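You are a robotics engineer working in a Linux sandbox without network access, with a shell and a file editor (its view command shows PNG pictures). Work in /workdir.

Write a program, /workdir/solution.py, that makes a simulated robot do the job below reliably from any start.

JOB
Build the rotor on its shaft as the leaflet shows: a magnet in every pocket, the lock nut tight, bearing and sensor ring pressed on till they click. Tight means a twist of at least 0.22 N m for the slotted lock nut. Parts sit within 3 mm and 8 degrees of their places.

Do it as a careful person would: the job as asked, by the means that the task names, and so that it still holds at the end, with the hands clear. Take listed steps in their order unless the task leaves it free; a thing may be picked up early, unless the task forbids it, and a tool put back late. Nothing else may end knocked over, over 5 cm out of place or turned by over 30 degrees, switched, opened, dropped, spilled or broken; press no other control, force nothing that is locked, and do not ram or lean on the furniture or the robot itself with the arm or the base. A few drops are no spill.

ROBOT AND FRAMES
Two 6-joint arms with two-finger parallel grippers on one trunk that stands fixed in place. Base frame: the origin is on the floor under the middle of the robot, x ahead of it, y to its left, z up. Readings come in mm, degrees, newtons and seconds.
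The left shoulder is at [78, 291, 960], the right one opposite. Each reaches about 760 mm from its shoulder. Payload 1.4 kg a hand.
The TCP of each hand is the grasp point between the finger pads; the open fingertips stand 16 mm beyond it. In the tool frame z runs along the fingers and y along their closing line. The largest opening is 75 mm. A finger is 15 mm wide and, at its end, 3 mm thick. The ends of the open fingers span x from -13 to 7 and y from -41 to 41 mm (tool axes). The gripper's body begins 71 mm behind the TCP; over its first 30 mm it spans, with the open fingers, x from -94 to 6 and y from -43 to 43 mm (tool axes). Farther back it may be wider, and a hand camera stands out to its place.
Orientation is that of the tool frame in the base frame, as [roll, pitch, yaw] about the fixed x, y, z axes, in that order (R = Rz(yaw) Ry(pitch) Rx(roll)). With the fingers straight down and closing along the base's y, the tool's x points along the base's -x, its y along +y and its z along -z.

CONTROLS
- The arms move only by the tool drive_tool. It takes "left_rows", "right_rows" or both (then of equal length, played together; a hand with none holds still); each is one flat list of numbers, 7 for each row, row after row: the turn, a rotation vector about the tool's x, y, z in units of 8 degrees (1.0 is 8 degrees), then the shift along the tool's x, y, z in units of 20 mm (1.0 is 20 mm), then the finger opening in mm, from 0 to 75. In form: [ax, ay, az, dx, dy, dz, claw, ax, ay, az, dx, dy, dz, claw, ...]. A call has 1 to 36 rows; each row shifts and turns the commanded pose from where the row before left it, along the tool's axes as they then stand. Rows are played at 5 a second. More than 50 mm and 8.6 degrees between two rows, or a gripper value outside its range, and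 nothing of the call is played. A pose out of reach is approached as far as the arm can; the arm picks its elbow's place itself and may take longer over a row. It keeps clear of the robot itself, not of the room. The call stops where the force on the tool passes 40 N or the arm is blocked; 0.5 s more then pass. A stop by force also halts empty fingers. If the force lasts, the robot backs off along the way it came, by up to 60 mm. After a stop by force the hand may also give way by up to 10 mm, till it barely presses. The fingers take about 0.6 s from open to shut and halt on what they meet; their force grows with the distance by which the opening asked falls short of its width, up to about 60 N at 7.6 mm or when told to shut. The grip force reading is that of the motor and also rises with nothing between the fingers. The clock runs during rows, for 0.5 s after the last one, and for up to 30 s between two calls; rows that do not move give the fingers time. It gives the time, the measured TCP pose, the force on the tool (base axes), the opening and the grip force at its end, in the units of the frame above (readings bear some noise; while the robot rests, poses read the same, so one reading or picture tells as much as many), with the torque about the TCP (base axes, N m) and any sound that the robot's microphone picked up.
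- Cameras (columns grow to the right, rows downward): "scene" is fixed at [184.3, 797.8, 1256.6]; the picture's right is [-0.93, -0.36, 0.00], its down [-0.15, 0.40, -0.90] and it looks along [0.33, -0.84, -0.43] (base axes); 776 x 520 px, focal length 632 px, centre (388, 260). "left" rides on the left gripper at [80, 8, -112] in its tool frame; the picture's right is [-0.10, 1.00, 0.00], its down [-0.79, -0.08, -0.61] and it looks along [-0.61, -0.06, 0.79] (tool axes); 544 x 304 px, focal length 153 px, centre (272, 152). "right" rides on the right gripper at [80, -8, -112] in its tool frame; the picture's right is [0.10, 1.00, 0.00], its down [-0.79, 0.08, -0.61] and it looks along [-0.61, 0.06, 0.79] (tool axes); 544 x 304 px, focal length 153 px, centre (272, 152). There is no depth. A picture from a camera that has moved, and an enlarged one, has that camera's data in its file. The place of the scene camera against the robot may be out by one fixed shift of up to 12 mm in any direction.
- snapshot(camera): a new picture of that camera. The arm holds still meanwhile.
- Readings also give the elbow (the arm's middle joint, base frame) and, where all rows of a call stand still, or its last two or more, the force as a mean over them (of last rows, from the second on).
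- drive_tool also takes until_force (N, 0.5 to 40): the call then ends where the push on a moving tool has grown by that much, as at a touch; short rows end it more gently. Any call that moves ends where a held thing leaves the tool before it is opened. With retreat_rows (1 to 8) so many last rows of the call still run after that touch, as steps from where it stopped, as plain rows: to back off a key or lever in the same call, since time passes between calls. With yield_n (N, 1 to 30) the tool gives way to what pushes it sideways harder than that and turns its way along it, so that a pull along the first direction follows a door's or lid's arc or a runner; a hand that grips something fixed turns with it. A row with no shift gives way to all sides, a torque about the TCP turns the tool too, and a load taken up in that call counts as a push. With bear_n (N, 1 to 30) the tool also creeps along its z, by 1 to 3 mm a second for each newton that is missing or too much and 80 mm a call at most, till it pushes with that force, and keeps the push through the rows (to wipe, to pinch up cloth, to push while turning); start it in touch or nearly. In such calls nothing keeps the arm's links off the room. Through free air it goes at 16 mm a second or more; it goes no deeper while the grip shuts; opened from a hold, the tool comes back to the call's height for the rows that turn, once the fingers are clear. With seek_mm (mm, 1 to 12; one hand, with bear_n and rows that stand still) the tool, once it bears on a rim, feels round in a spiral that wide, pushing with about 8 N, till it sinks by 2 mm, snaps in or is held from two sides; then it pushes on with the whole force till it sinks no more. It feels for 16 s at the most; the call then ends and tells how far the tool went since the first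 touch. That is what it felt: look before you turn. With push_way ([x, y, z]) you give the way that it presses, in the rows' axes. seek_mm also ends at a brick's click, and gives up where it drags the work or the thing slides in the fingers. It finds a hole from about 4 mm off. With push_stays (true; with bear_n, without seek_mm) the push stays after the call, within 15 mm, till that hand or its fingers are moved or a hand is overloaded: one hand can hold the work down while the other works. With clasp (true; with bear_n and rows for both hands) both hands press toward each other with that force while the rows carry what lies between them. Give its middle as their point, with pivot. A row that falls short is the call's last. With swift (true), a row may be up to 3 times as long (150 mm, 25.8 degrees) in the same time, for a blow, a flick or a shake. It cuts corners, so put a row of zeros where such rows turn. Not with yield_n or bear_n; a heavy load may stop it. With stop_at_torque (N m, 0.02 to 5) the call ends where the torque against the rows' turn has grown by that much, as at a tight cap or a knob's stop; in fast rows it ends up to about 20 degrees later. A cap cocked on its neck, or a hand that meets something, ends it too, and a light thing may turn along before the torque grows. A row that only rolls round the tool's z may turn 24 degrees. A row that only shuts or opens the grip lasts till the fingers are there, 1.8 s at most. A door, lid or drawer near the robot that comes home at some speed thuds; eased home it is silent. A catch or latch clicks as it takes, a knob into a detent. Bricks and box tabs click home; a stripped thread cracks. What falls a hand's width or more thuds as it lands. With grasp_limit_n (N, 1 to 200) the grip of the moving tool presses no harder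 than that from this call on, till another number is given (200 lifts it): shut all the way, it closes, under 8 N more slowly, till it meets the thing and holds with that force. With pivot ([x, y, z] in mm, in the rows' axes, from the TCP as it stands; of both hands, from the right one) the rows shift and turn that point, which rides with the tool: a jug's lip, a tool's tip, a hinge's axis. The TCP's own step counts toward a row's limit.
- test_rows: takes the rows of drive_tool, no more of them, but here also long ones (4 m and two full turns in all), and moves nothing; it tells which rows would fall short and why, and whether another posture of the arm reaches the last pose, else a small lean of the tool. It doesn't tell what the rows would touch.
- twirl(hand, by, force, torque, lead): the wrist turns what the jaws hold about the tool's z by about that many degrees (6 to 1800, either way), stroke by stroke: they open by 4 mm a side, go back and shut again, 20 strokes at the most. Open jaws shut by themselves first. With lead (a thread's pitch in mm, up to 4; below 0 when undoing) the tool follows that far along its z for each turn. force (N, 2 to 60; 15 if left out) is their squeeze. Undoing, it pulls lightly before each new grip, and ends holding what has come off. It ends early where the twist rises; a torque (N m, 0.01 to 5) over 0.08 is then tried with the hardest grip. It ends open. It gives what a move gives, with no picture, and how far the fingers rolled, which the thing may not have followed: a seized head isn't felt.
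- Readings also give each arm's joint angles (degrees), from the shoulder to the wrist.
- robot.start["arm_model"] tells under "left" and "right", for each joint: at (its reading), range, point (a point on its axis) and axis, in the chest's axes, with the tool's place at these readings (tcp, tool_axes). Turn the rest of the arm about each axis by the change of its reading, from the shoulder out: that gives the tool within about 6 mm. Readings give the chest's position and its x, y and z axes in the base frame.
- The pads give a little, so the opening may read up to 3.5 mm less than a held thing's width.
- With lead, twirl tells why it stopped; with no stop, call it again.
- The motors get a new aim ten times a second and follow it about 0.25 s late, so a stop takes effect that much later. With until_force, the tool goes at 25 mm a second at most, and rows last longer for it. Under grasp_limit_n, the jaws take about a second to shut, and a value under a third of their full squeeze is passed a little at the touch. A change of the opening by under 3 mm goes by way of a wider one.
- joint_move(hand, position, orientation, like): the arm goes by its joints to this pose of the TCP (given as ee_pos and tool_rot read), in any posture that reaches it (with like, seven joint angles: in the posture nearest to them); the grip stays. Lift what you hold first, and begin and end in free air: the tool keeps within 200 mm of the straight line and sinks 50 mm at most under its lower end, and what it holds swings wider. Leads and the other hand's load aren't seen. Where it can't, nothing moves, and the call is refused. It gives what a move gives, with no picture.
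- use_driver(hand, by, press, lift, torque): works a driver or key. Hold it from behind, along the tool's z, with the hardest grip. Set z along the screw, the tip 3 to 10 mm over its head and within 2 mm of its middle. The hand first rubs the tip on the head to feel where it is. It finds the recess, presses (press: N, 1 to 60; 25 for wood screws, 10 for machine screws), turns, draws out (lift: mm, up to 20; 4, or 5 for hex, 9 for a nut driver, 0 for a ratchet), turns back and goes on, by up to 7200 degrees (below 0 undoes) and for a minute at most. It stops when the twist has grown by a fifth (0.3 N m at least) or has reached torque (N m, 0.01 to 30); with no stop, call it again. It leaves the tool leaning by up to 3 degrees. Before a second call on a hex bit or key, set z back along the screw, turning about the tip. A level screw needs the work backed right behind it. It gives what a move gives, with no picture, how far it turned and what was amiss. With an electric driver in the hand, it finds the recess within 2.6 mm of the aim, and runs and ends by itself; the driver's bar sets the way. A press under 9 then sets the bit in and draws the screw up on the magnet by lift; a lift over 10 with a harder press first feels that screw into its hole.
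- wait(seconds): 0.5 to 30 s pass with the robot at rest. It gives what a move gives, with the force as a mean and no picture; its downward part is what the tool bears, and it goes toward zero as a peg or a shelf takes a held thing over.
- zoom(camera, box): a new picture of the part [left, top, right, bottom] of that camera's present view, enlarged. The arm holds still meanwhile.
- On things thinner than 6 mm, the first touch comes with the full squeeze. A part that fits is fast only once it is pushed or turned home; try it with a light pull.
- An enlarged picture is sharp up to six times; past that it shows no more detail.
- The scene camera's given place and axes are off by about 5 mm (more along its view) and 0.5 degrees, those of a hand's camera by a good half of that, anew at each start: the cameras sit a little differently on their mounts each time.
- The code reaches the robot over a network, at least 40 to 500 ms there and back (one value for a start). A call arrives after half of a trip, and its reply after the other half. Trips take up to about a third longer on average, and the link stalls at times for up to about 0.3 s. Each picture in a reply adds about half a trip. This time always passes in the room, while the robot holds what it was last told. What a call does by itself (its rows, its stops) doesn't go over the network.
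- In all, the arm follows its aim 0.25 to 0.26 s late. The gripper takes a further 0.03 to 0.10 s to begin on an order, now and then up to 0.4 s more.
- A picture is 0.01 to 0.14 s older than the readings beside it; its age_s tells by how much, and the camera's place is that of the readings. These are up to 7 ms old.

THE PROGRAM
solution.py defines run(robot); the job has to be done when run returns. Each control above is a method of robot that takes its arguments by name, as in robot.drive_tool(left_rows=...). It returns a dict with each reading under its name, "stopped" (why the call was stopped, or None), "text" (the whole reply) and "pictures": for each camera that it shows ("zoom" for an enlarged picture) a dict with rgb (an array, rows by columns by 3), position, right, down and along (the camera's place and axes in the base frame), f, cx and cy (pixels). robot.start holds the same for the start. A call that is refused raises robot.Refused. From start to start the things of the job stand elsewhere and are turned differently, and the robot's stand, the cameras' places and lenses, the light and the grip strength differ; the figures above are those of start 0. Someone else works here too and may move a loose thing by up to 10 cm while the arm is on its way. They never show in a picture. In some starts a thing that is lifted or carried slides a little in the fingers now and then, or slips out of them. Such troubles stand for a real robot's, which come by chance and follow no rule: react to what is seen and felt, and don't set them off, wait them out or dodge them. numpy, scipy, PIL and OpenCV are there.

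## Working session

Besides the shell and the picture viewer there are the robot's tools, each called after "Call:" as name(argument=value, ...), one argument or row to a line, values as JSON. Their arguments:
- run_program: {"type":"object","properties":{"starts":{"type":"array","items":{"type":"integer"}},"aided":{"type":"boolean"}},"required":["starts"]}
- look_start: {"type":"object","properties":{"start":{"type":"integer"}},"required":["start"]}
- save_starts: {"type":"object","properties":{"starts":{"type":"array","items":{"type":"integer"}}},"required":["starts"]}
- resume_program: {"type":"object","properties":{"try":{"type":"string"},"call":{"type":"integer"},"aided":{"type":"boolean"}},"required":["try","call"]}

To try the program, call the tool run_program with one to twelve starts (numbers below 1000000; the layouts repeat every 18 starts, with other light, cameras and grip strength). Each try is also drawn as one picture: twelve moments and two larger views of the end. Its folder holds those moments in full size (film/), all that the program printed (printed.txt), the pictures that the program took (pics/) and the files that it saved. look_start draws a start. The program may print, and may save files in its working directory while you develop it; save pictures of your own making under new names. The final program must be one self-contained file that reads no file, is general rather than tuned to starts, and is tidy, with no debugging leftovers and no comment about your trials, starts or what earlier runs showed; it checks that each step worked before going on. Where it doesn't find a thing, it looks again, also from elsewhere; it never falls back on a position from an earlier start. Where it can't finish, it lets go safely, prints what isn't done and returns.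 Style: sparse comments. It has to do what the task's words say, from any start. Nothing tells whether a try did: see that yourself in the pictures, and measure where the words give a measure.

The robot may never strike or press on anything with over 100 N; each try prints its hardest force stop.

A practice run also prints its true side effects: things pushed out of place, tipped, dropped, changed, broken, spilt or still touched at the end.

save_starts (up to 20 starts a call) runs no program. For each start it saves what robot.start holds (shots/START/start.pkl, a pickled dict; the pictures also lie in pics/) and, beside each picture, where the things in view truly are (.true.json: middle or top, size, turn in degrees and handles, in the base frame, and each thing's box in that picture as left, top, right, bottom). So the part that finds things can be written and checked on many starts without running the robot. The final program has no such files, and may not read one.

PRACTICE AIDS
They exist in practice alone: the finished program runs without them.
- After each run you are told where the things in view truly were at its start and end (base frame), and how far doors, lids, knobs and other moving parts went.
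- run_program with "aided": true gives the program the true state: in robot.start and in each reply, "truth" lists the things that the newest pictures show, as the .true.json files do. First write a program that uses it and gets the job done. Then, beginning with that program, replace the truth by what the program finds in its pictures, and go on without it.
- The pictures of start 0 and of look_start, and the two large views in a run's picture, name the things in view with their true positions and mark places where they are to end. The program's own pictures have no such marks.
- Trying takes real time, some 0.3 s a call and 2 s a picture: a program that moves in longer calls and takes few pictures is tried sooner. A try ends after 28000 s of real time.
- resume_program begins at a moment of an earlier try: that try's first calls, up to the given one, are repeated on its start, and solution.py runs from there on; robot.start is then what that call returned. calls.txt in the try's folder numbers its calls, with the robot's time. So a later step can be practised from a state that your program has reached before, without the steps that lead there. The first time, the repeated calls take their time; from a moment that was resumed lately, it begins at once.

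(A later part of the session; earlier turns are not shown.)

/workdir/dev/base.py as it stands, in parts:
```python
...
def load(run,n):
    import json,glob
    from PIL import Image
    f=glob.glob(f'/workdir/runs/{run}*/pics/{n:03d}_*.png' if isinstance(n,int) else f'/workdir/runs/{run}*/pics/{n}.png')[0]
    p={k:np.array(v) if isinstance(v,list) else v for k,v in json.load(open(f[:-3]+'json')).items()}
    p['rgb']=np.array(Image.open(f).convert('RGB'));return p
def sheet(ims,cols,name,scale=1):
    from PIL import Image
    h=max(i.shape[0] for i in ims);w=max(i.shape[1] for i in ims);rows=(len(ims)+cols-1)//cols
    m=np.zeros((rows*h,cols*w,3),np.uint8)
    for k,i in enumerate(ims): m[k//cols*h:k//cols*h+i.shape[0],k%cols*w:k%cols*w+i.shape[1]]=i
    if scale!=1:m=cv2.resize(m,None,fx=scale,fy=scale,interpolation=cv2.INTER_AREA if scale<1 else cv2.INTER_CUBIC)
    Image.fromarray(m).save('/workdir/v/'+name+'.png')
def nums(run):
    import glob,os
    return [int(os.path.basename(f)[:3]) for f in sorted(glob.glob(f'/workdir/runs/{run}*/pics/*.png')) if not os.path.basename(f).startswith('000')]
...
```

View /workdir/v/a.png

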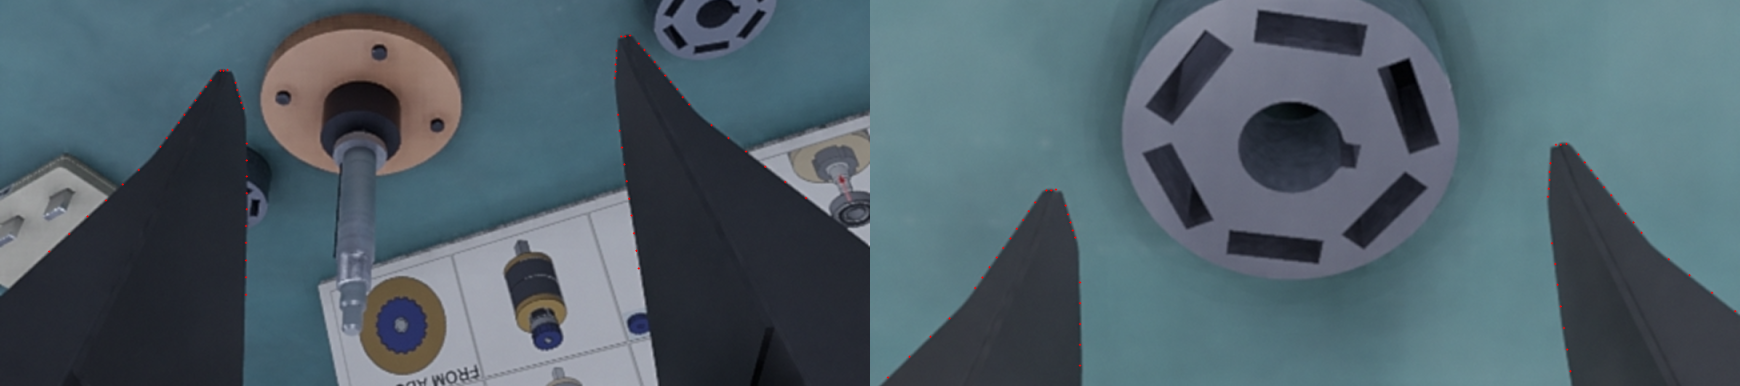

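```bash
cd /workdir && ls && cat dev/base.py
```

```text
dev
pics
runs
shots
solution.py
start0
v
import numpy as np, pickle, cv2
from scipy.spatial.transform import Rotation as Rot
def rpy(a): return Rot.from_euler('xyz',a,degrees=True).as_matrix()
def T(R=np.eye(3),p=(0,0,0)):
    M=np.eye(4);M[:3,:3]=R;M[:3,3]=p;return M
def rv(v): return Rot.from_rotvec(v,degrees=True).as_matrix()
def vec(R): return Rot.from_matrix(R).as_rotvec(degrees=True)
inv=np.linalg.inv
DOWN=rpy([180,0,180])
def down(yaw=0,tilt=0): return rv([0,0,yaw])@DOWN@rv([0,tilt,0])
def camT(p): return T(np.array([p['right'],p['down'],p['along']]).T,p['position'])
def proj(p,X):
    x=(np.asarray(X,float)-p['position'])@camT(p)[:3,:3]
    return x[...,:2]/x[...,2:]*p['f']+[p['cx'],p['cy']]
def back(p,uv,z):
    d=camT(p)[:3,:3]@[(uv[0]-p['cx'])/p['f'],(uv[1]-p['cy'])/p['f'],1]
    return p['position']+d*(z-p['position'][2])/d[2]
def pose(r,h): return T(rpy(r[h+'_tool_rot']),r[h+'_ee_pos'])
class Rec:
    def __init__(s,robot):
        s.r=robot;s.log=[];s.last=robot.start;s.cmd={h:pose(robot.start,h) for h in('left','right')};s.w={'left':75,'right':75}
        s.log.append(('start',{},{k:v for k,v in robot.start.items() if k!='pictures'}))
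    def call(s,n,**k):
        r=getattr(s.r,n)(**k)
        if 'left_ee_pos' in r: s.last=r
        e={a:b for a,b in r.items() if a not in('pictures',)}
        if r.get('pictures'):
            e['pic']={a:b for a,b in list(r['pictures'].values())[0].items() if a!='rgb'}
            e['last']={a:b for a,b in s.last.items() if a not in('pictures','text','truth','arm_model')}
        e['cmd']={h:v.copy() for h,v in s.cmd.items()}
        s.log.append((n,k,e));return r
    def jm(s,h,M):
        s.cmd[h]=M.copy()
        return s.call('joint_move',hand=h,position=list(map(float,M[:3,3])),orientation=list(map(float,Rot.from_matrix(M[:3,:3]).as_euler('xyz',degrees=True))))
    def go(s,h,M,w=None,step=30,hold=0,**k):
        if w is not None:s.w[h]=w
        A=s.cmd[h];D=inv(A)@M;v=vec(D[:3,:3])
        n=int(max(1,np.ceil(np.linalg.norm(D[:3,3])/step),np.ceil(np.linalg.norm(v)/8)))
        rows=[];P=A
        for i in range(1,n+1):
            Q=A@T(rv(v*i/n),D[:3,3]*i/n);d=inv(P)@Q;P=Q
            rows+=list(vec(d[:3,:3])/8)+list(d[:3,3]/20)+[s.w[h]]
        rows+=[0,0,0,0,0,0,s.w[h]]*hold
        s.cmd[h]=M.copy()
        return s.call('drive_tool',**{h+'_rows':[float(x) for x in rows]},**k)
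    def zoom(s,cam,c,k):
        W,H=(776,520) if cam=='scene' else (544,304)
        w,h=W/k/2,H/k/2;x=min(max(c[0],w),W-w);y=min(max(c[1],h),H-h)
        return s.call('zoom',camera=cam,box=[float(x-w),float(y-h),float(x+w),float(y+h)])['pictures']['zoom']
    def snap(s,cam): return s.call('snapshot',camera=cam)['pictures'][cam]
    def save(s): pickle.dump(s.log,open('log.pkl','wb'))
def load(run,n):
    import json,glob
    from PIL import Image
    f=glob.glob(f'/workdir/runs/{run}*/pics/{n:03d}_*.png' if isinstance(n,int) else f'/workdir/runs/{run}*/pics/{n}.png')[0]
    p={k:np.array(v) if isinstance(v,list) else v for k,v in json.load(open(f[:-3]+'json')).items()}
    p['rgb']=np.array(Image.open(f).convert('RGB'));return p
def sheet(ims,cols,name,scale=1):
    from PIL import Image
    h=max(i.shape[0] for i in ims);w=max(i.shape[1] for i in ims);rows=(len(ims)+cols-1)//cols
    m=np.zeros((rows*h,cols*w,3),np.uint8)
    for k,i in enumerate(ims): m[k//cols*h:k//cols*h+i.shape[0],k%cols*w:k%cols*w+i.shape[1]]=i
    if scale!=1:m=cv2.resize(m,None,fx=scale,fy=scale,interpolation=cv2.INTER_AREA if scale<1 else cv2.INTER_CUBIC)
    Image.fromarray(m).save('/workdir/v/'+name+'.png')
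def nums(run):
    import glob,os
    return [int(os.path.basename(f)[:3]) for f in sorted(glob.glob(f'/workdir/runs/{run}*/pics/*.png')) if not os.path.basename(f).startswith('000')]
SIDE={'left':1,'right':-1}
LO=np.array([-140,-88,2,-88,-88,-118.]);HI=np.array([140,118,175,88,88,118.])
def Rx(a): c,s=np.cos(np.radians(a)),np.sin(np.radians(a));return np.array([[1,0,0],[0,c,-s],[0,s,c]])
def Ry(a): c,s=np.cos(np.radians(a)),np.sin(np.radians(a));return np.array([[c,0,s],[0,1,0],[-s,0,c]])
def Rz(a): c,s=np.cos(np.radians(a)),np.sin(np.radians(a));return np.array([[c,-s,0],[s,c,0],[0,0,1]])
WR=np.array([44,0,166.3])
def fk(h,q):
    p=q[1]+q[2]+q[3]-180
    R=Rz(q[0])@Ry(p)@Rx(q[4])@Rz(q[5])@DOWN
    W=np.array([60,300*SIDE[h],960])+Rz(q[0])@([20,0,0]+Ry(q[1])@[0,0,264]+Ry(q[1]+q[2]-90)@[245,0,60]+Ry(p)@[0,0,-74])
    return T(R,W+R@WR)
def ik(h,M):
    W=M[:3,3]-M[:3,:3]@WR-[60,300*SIDE[h],960]
    a=np.degrees(np.arctan2(W[1],W[0]))
    p,r,y=Rot.from_matrix(Rz(-a)@M[:3,:3]@DOWN.T).as_euler('YXZ',degrees=True)
    J=np.array([np.hypot(W[0],W[1])-20,0,W[2]])-Ry(p)@[0,0,-74]
    L=np.hypot(245,60);d=np.hypot(J[0],J[2]);c=(d*d-264**2-L*L)/(2*264*L)
    if abs(c)>1:return None
    e=np.arccos(c);q2=np.degrees(np.arctan2(J[0],J[2])-np.arctan2(L*np.sin(e),264+L*np.cos(e)))
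    q3=np.degrees(e+np.arctan2(60,245))
    return np.array([a,q2,q3,p+180-q2-q3,r,y])
def okq(q,m=2): return q is not None and np.all(q>LO+m) and np.all(q<HI-m)
def radial(h,X): return np.degrees(np.arctan2(X[1]-300*SIDE[h],X[0]-60))
def jgo(R,h,qs,w=None,**k):
    if w is not None:R.w[h]=w
    rows=[];P=R.cmd[h]
    for q in qs:
        Q=fk(h,q);d=inv(P)@Q;P=Q;rows+=list(vec(d[:3,:3])/8)+list(d[:3,3]/20)+[R.w[h]]
    R.cmd[h]=P
    return R.call('drive_tool',**{h+'_rows':[float(x) for x in rows]},**k)
```

```bash
cd /workdir && cat dev/gfit.py && cat dev/g8.py && cat dev/g5.py
```

```text
import sys;sys.path.insert(0,'/workdir/dev')
from base import *
from scipy.optimize import least_squares
np.set_printoptions(precision=2,suppress=True,linewidth=200)
def circ(r,z,n=48,a0=0,a1=360,c=(0,0)):
    a=np.radians(a0+(a1-a0)*(np.arange(n)+.5)/n);P=np.c_[c[0]+r*np.cos(a),c[1]+r*np.sin(a),np.full(n,z)]
    return np.c_[P,-np.sin(a),np.cos(a),np.zeros(n)]
def seg(a,b,n=6,m=.12):
    a=np.array(a,float);b=np.array(b,float);t=np.linspace(m,1-m,n)[:,None];d=(b-a)/np.linalg.norm(b-a)
    return np.c_[a+(b-a)*t,np.tile(d,(n,1))]
def turn(E,a): return np.c_[E[:,:3]@Rz(a).T,E[:,3:]@Rz(a).T]
def limb(r,z0,z1,eye,n=8):
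    d=np.hypot(eye[0],eye[1]);a=np.arctan2(eye[1],eye[0]);b=np.arccos(r/d)
    return np.vstack([seg((r*np.cos(a+s*b),r*np.sin(a+s*b),z0),(r*np.cos(a+s*b),r*np.sin(a+s*b),z1),n) for s in(1,-1)])
def arc(r,z,eye,n=24,half=70,backside=False):
    a=np.degrees(np.arctan2(eye[1],eye[0]))+180*backside;return circ(r,z,n,a-half,a+half)
def px(p,M,E):
    P=E[:,:3]@M[:3,:3].T+M[:3,3];Q=P+.05*E[:,3:]@M[:3,:3].T
    u=proj(p,P);t=proj(p,Q)-u;t/=np.linalg.norm(t,axis=1)[:,None]
    return u,np.c_[-t[:,1],t[:,0]]
def search(img,u,n,R):
    s=np.arange(-R-1.5,R+1.6,.5);t=np.c_[n[:,1],-n[:,0]]
    pr=0
    for k in(-1.5,0,1.5):
        X=u[:,None]+s[None,:,None]*n[:,None]+k*t[:,None]-.5
        pr=pr+cv2.remap(img,X[...,0].astype('f'),X[...,1].astype('f'),cv2.INTER_LINEAR,borderMode=cv2.BORDER_REPLICATE)/3
    g=np.linalg.norm(pr[:,4:]-pr[:,:-4],axis=2);ss=s[2:-2]
    i=np.argmax((g*np.exp(-.5*(ss/R)**2))[:,1:-1],1)+1;k=np.arange(len(u))
    a,b,c=g[k,i-1],g[k,i],g[k,i+1];d=np.clip((a-c)/(2*(a-2*b+c)-1e-6),-1,1)*.5
    return ss[i]+d,b
def gfit(pics,model,x0,sig,Rs=(12,8,5,3,2,2),draw=None):
    x=np.array(x0,float);x0=x.copy();ims=[p['rgb'].astype('f') for p in pics]
    for R in Rs:
        obs=[]
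        for i,p in enumerate(pics):
            u,n=px(p,*model(x,i));d,g=search(ims[i],u,n,R)
            ok=(u[:,0]>3)&(u[:,1]>3)&(u[:,0]<ims[i].shape[1]-3)&(u[:,1]<ims[i].shape[0]-3)
            obs.append((u+n*d[:,None],n,np.clip(g/20,0,1)*ok))
        def res(x):
            return np.concatenate([((px(p,*model(x,i))[0]-obs[i][0])*obs[i][1]).sum(1)*obs[i][2] for i,p in enumerate(pics)]+[(x-x0)/sig*.05])
        r=least_squares(res,x,loss='cauchy',f_scale=max(.3,R/5));x=r.x
    if draw:
        out=[]
        for i,p in enumerate(pics):
            im=cv2.resize(p['rgb'],None,fx=2,fy=2,interpolation=cv2.INTER_CUBIC)
            for a in px(p,*model(x,i))[0]: cv2.circle(im,(int(a[0]*2),int(a[1]*2)),1,(255,0,0),-1)
            out.append(im)
        sheet(out,2,draw,.8)
    print('med res',np.median(np.abs(r.fun)).round(3));return x
def P6(x): return T(rv(x[3:6]),x[:3])
def eye(p,M): return (inv(M)@[*p['position'],1])[:3]
from gfit import *
MOUNT={'left':T(rv([-28.47,-31.37,91.78]),[80,8,-111.3]),'right':T(rv([-30.56,-27.75,81.12]),[80,-8,-111.3])}
data=[]
def add(run,n,h,g):
    L=pickle.load(open(__import__('glob').glob(f'/workdir/runs/{run}*/log.pkl')[0],'rb'))
    Z=[e for nn,k,e in L if nn in('zoom','snapshot')];e=Z[nums(run).index(n)]
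    p=load(run,n);C=MOUNT[h];p.update(position=C[:3,3],right=C[:3,0],down=C[:3,1],along=C[:3,2]);data.append((p,e['last'][h+'_gripper_width'],g))
add('009',7,'left',0);add('009',13,'left',0);add('009',19,'right',1);add('009',21,'right',1);add('005',9,'left',2);add('005',12,'left',2);add('008',10,'left',2);add('008',55,'right',3);add('008',56,'right',3)
def model(x,i):
    p,w,g=data[i];M=P6(x[6*g:6*g+6]);xb,sl,t0,t1,zk,t2,d0,d1=x[24:];E=[]
    for s in(-1,1):
        Y=lambda d:s*(w/2+d)
        E+=[seg((6.5,Y(t0),16),(6.5,Y(t1),zk),10),seg((6.5,Y(t1),zk),(6.5,Y(t2),-35),6),seg((6.5,Y(0.6),16),(6.5,Y(t0-.3),16),3,.1)]
        if w>60: E+=[seg((6.5,Y(d0),16),(xb,Y(d0),16),5,.25),seg((xb,Y(d0),16),(xb-sl*30,Y(d1),-14),10)]
    return M,np.vstack(E)
x0=np.r_[np.zeros(24),-5.5,.83,2.5,7.5,-11,16,0,0]
for g,(i,uv) in enumerate(((0,(np.array([752-598,118])+[1030-598,95])/2.2),(2,(np.array([1358-1197,438-334])+[1626-1197,462-334])/2.2),(6,(np.array([726-598,199])+[1075-598,167])/2.2),(7,(np.array([1382-1197,1132-1003])+[1638-1197,1155-1003])/2.2))):
    p=data[i][0];r=least_squares(lambda t:np.r_[proj(p,np.array([6.5,0,16])+t)-uv,t*.01],np.zeros(3));x0[6*g:6*g+3]=r.x
pics=[d[0] for d in data]
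sg=np.tile([20,20,20,.05,.05,.05],4)
x=gfit(pics,model,x0,np.r_[sg,np.full(8,.02)],Rs=(12,8,6,4))
x=gfit(pics,model,x,np.r_[sg,np.full(8,3)],Rs=(4,4,3,2,2),draw='a');print(x[:24].reshape(4,6),x[24:])
from PIL import Image
im=np.array(Image.open('/workdir/v/a.png'));h=im.shape[0]//5;w=im.shape[1]//2
sheet([im[100:h,:w],im[3*h+100:4*h,:w]],2,'a')
from gfit import *
def sh(E,c): E=E.copy();E[:,:3]+=c;return E
def cyl(r,z0,z1,e,n=8): return np.vstack([arc(r,z0,e,n,65),limb(r,z0,z1,e,2),arc(r,z1,e,n,65,True)])
L=pickle.load(open('/workdir/runs/007_start0/log.pkl','rb'))
Z=[e for n,k,e in L if n=='zoom'];n=nums('007')[1:]
x=None;out=[]
F=T(Rz(135),[479,101,754])
for i,e in zip(n,Z):
    p=load('007',i)
    def model(x,_):
        M=P6(x[:6]);e=eye(p,M)
        E=[arc(56,0,e,60,140),arc(56,-13.8,e,12,50),arc(21.7,0,e,10,70),limb(21.7,0,24,e,4),arc(14,31.8,e,10,70),limb(7.5,104,115,e,4),limb(5.8,118,126,e,4),limb(4.35,129,137,e,4),limb(8.7,45,92,e,10)[10:]]
        for k in (0,1,3):
            c=Rz(90*k)@[44,0,0];E.append(sh(cyl(3.9,0,3.7,e-c,4),c))
        return M,np.vstack(E)
    if x is None:
        uv=np.array([(393,147),(425,216),(308,178),(367,372)])/1.5;X=np.array([(44,0,2),(0,-44,2),(0,44,2),(0,0,138)])
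        x=least_squares(lambda x:(proj(p,X@rv(x[3:]).T+x[:3])-uv).ravel(),[479,101,754,0,0,128]).x
    x=gfit([p],model,x,np.full(6,20),Rs=(6,4,3,2,2))
    Tt=F@inv(P6(x))@pose(e['last'],'left');q=ik('left',pose(e['last'],'left'))
    out.append(np.r_[q-ik('left',e['cmd']['left']),ik('left',Tt)-q,x[:3],vec(P6(x)[:3,:3]@F[:3,:3].T)])
out=np.array(out);out[:,6:]-=out[:,6:].mean(0)
for o in out[::1]: print(' '.join('%5.2f'%a for a in o[:6]),'|',' '.join('%5.2f'%a for a in o[6:12]),'|',' '.join('%5.2f'%a for a in o[12:]))
```

View /workdir/start0/pics/000_scene.png

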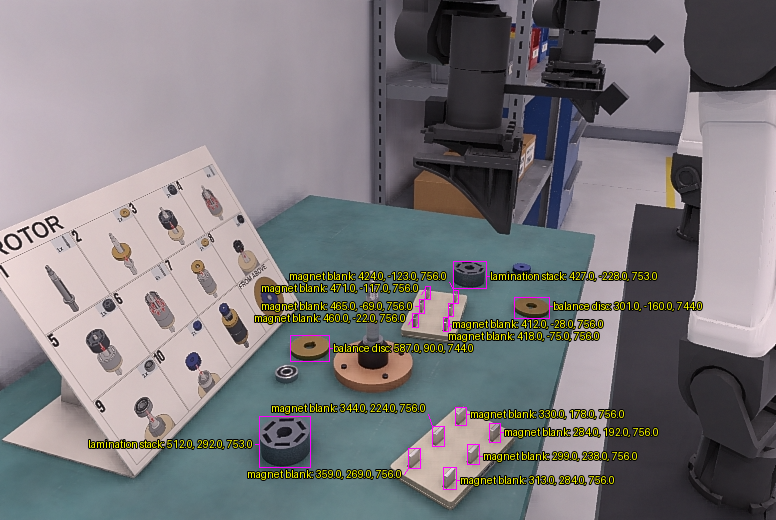

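```bash
cd /workdir && cat solution.py; ls runs; python3 -c "
import sys;sys.path.insert(0,'dev')
from base import *
import pickle,json
ims=[]
for s in range(18):
    d=pickle.load(open(f'shots/{s}/start.pkl','rb'))
    ims.append(d['pictures']['scene']['rgb'])
sheet(ims[:9],3,'a',0.8);sheet(ims[9:],3,'b',0.8)
print(d.keys())
print(open('shots/0/pics/000_scene.true.json').read()[:1500])
"; ls shots/0/pics
```

```text
import sys,os,time;sys.path.insert(0,'/workdir/dev')
from base import *
def run(robot):
    t0=time.time()
    R=Rec(robot);F=np.array([479,-3,800.])
    R.jm('left',T(down(-20,-10),[330,120,960]))
    R.jm('right',T(down(85,-45),[330,-5,930]))
    for w in (75,20):
        R.go('left',R.cmd['left'],w=w,hold=2)
        s=R.snap('right');R.zoom('right',proj(s,[335,120,985]),3)
        s=R.snap('left');R.zoom('left',(272,150),3)
    R.go('left',R.cmd['left'],w=0,hold=2);R.zoom('left',(265,145),6)
    R.go('left',R.cmd['left'],w=75,hold=2)
    for w in (75,20):
        R.go('right',R.cmd['right'],w=w,hold=2);R.zoom('right',(272,150),3)
    R.go('right',R.cmd['right'],w=75,hold=2)
    rng=np.random.default_rng(1)
    for h,o in (('left','right'),('right','left')):
        R.jm(o,T(down(0,-10),[300,400*SIDE[o],960]))
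        for psi in (0,40,80,105,60,20,-20,-60,-105,-80,-40,0,30,-30):
            for _ in range(300):
                y=radial(h,F)+psi;lean=rng.uniform(0,40)
                M=T(down(y,-lean),F+[0,0,rng.uniform(115,150)]);d=rng.uniform(-10,15)-lean*2.6
                M[:3,3]+=Rz(y)@[d,rng.uniform(-10,10),0]
                if okq(ik(h,M),3):break
            else: continue
            R.jm(h,M);R.zoom(h,proj(dict(zip(('right','down','along'),(M[:3,:3]@np.array([[-.1*SIDE[h],1,0],[-.79,-.08*SIDE[h],-.61],[-.61,-.06*SIDE[h],.79]]).T).T),position=(M@[80,8*SIDE[h],-112,1])[:3],f=153.3,cx=272,cy=152),F),2)
    R.save();print(time.time()-t0)
002_start1
003_start0
004_start1
005_start0
006_start0
007_start0
008_start0
009_start1
dict_keys(['stopped', 'text', 'time_s', 'left_ee_pos', 'left_tool_rot', 'left_contact_force', 'left_ft_torque', 'left_gripper_width', 'left_gripper_force', 'left_joint angles', 'left_elbow', 'right_ee_pos', 'right_tool_rot', 'right_contact_force', 'right_ft_torque', 'right_gripper_width', 'right_gripper_force', 'right_joint angles', 'right_elbow', 'chest position', 'chest axes', 'pictures', 'arm_model'])
{"time_s": 0.0, "things": [{"name": "balance disc", "centre": [587.0, 90.0, 744.0], "size": [58.0, 58.0, 8.0], "yaw": -92.0, "tilt": 0, "foot_top_z": [740.0, 748.0], "box": [290, 335, 329, 361]}, {"name": "lamination stack", "centre": [512.0, 292.0, 753.0], "size": [58.0, 58.0, 26.0], "yaw": 83.0, "tilt": 0, "foot_top_z": [740.0, 766.0], "box": [259, 416, 310, 467]}, {"name": "magnet blank", "centre": [313.0, 284.0, 756.0], "size": [5.0, 17.0, 24.0], "yaw": -18.0, "tilt": 0, "foot_top_z": [744.0, 768.0], "box": [443, 467, 456, 489]}, {"name": "magnet blank", "centre": [299.0, 238.0, 756.0], "size": [5.0, 17.0, 24.0], "yaw": -18.0, "tilt": 0, "foot_top_z":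 [744.0, 768.0], "box": [467, 444, 479, 464]}, {"name": "magnet blank", "centre": [284.0, 192.0, 756.0], "size": [5.0, 17.0, 24.0], "yaw": -18.0, "tilt": 0, "foot_top_z": [744.0, 768.0], "box": [489, 423, 500, 442]}, {"name": "magnet blank", "centre": [359.0, 269.0, 756.0], "size": [5.0, 17.0, 24.0], "yaw": -18.0, "tilt": 0, "foot_top_z": [744.0, 768.0], "box": [408, 448, 420, 468]}, {"name": "magnet blank", "centre": [344.0, 224.0, 756.0], "size": [5.0, 17.0, 24.0], "yaw": -18.0, "tilt": 0, "foot_top_z": [744.0, 768.0], "box": [432, 426, 444, 446]}, {"name": "magnet blank", "centre": [330.0, 178.0, 756.0], "size": [5.0, 17.0, 24.0], "yaw": -18.0, "tilt": 0, "foot_top_z": [744.0, 768.0], "box": [455, 407, 466, 425]}, {"name": "lamination stack", "centre": [427.0, -228.0, 753.0], "size": [58.0, 58.0, 26.0], "yaw": -92.0, "tilt
000_left.json
000_left.png
000_left.true.json
000_right.json
000_right.png
000_right.true.json
000_scene.json
000_scene.png
000_scene.true.json
```

View /workdir/v/a.png

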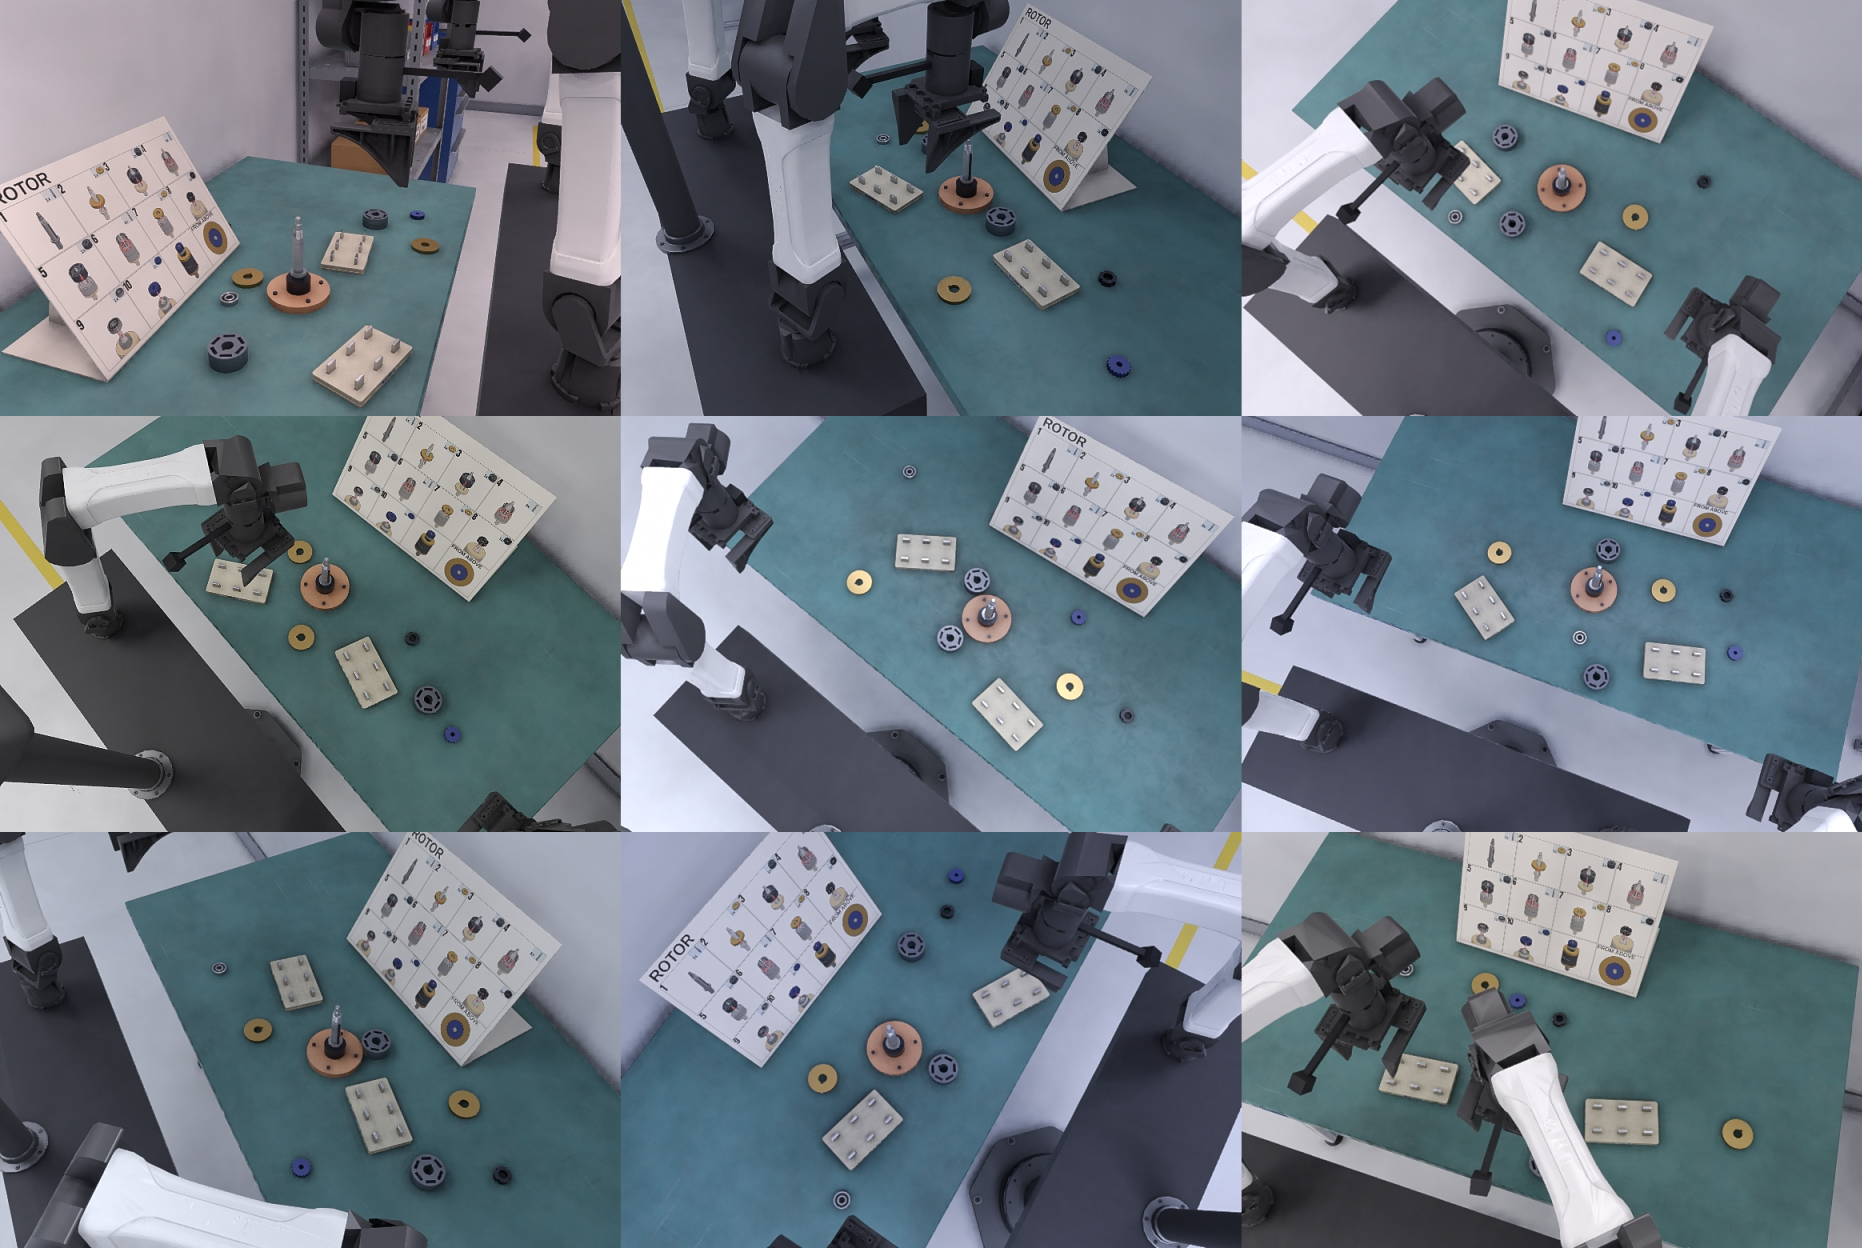

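View /workdir/v/b.png

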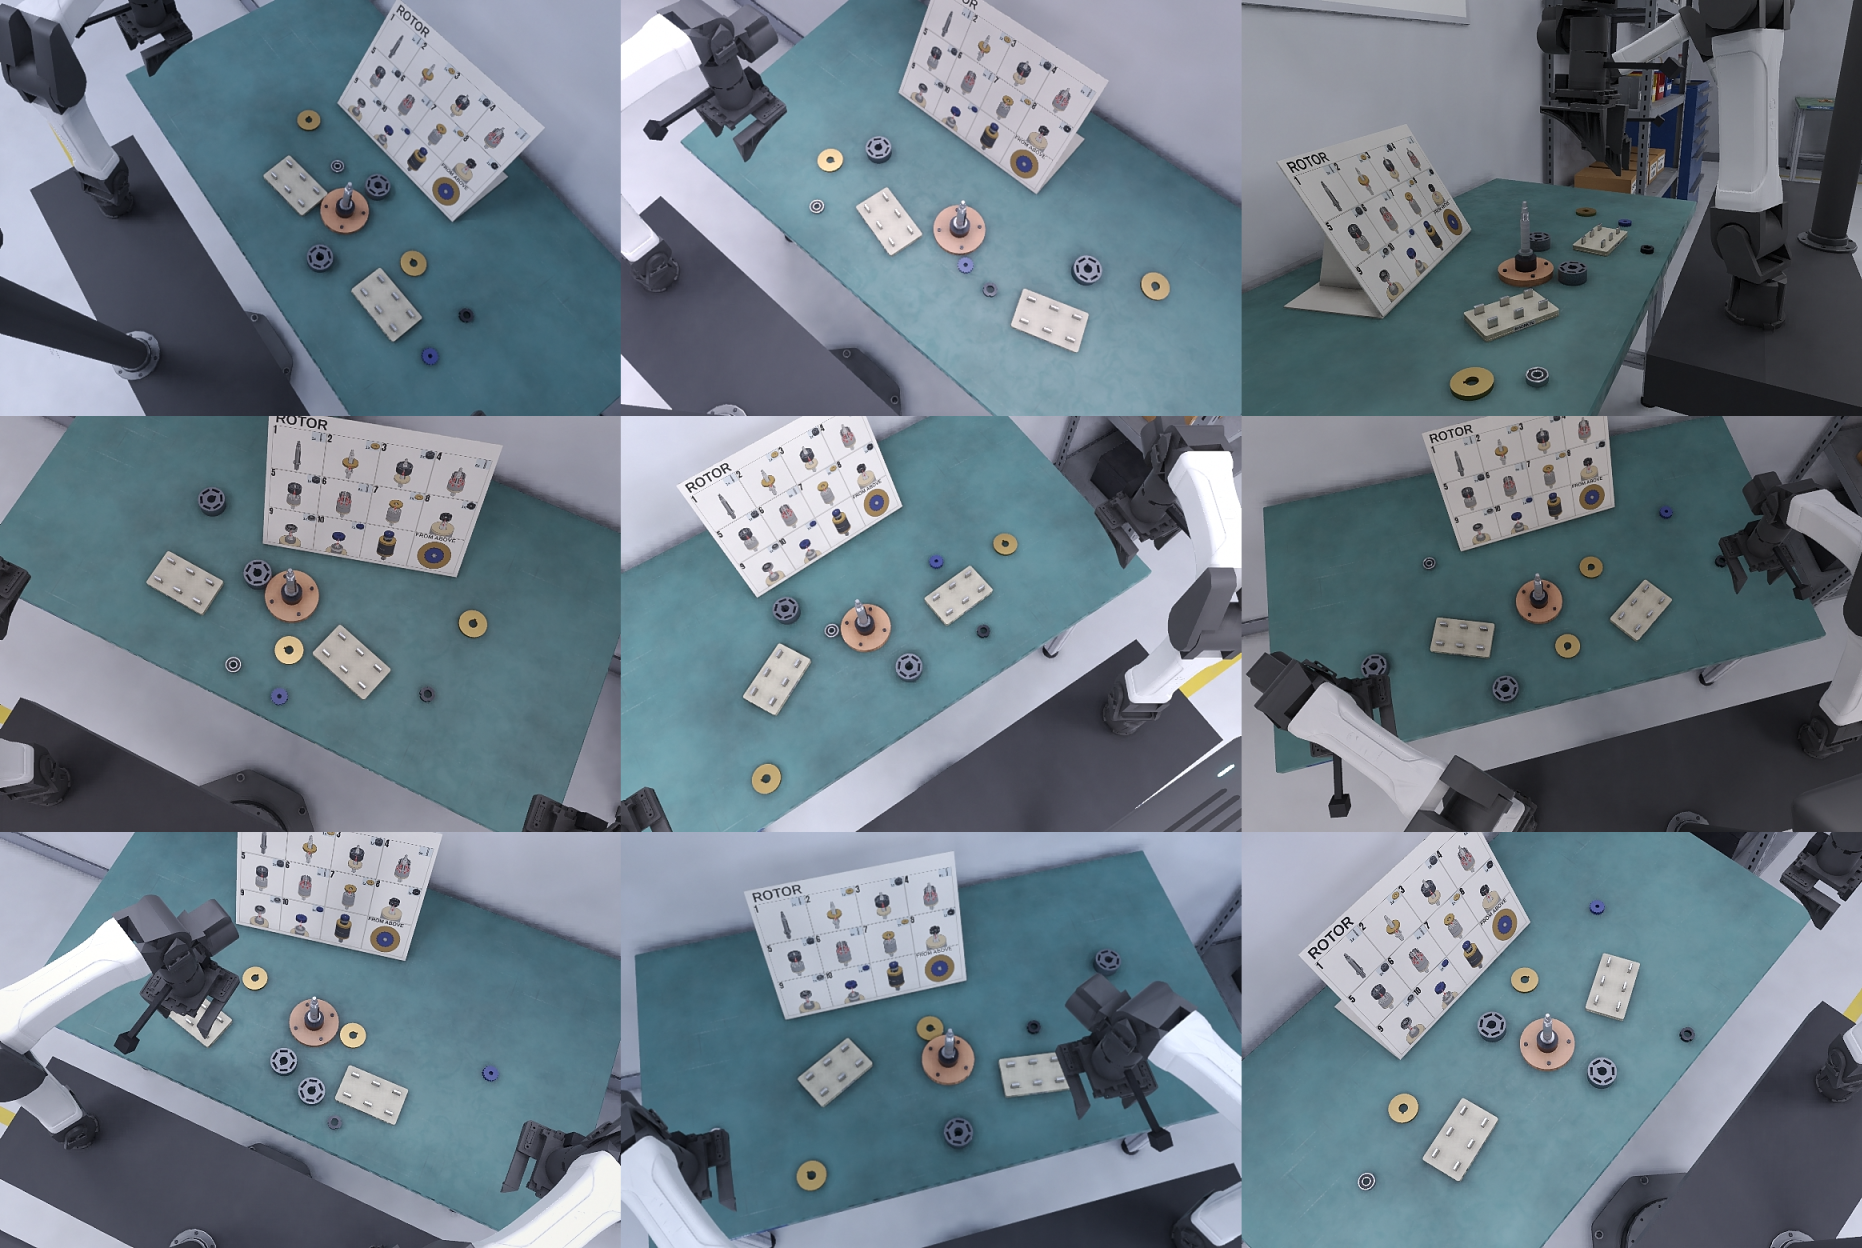

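```bash
cd /workdir && rm -f v/a.png && python3 -c "
import sys;sys.path.insert(0,'dev')
from base import *
print(nums('008'),nums('009'))
ims=[load('008',n)['rgb'] for n in (4,10,16,17,22,28,29,35,43,49,55,56)]
sheet(ims,3,'a',1)
ims=[load('009',n)['rgb'] for n in nums('009')[-20:]][:12]
sheet(ims,3,'b',1)
"; cat runs/009_start1/calls.txt | head -30
```

```text
[3, 4, 9, 10, 15, 16, 17, 21, 22, 27, 28, 29, 34, 35, 36, 42, 43, 48, 49, 54, 55, 56] [4, 5, 6, 7, 10, 11, 12, 13, 15, 19, 21, 26, 28, 30, 33, 35, 37, 39, 42, 44, 46, 50, 52, 55, 57, 59, 61, 64, 66, 68, 70]
1 1.0 s joint_move
2 2.3 s joint_move
3 3.6 s drive_tool
4 3.8 s snapshot
5 4.2 s zoom
6 4.5 s snapshot
7 4.8 s zoom
8 6.6 s drive_tool
9 6.8 s snapshot
10 7.1 s zoom
11 7.4 s snapshot
12 7.8 s zoom
13 9.4 s drive_tool
14 9.6 s zoom
15 11.4 s drive_tool
16 12.7 s drive_tool
17 12.9 s zoom
18 14.8 s drive_tool
19 15.0 s zoom
20 16.8 s drive_tool
21 18.4 s joint_move
22 19.6 s joint_move
23 19.8 s zoom
24 21.1 s joint_move
25 21.3 s zoom
26 22.6 s joint_move
27 22.8 s zoom
28 24.4 s joint_move
29 24.6 s zoom
30 25.9 s joint_move
```

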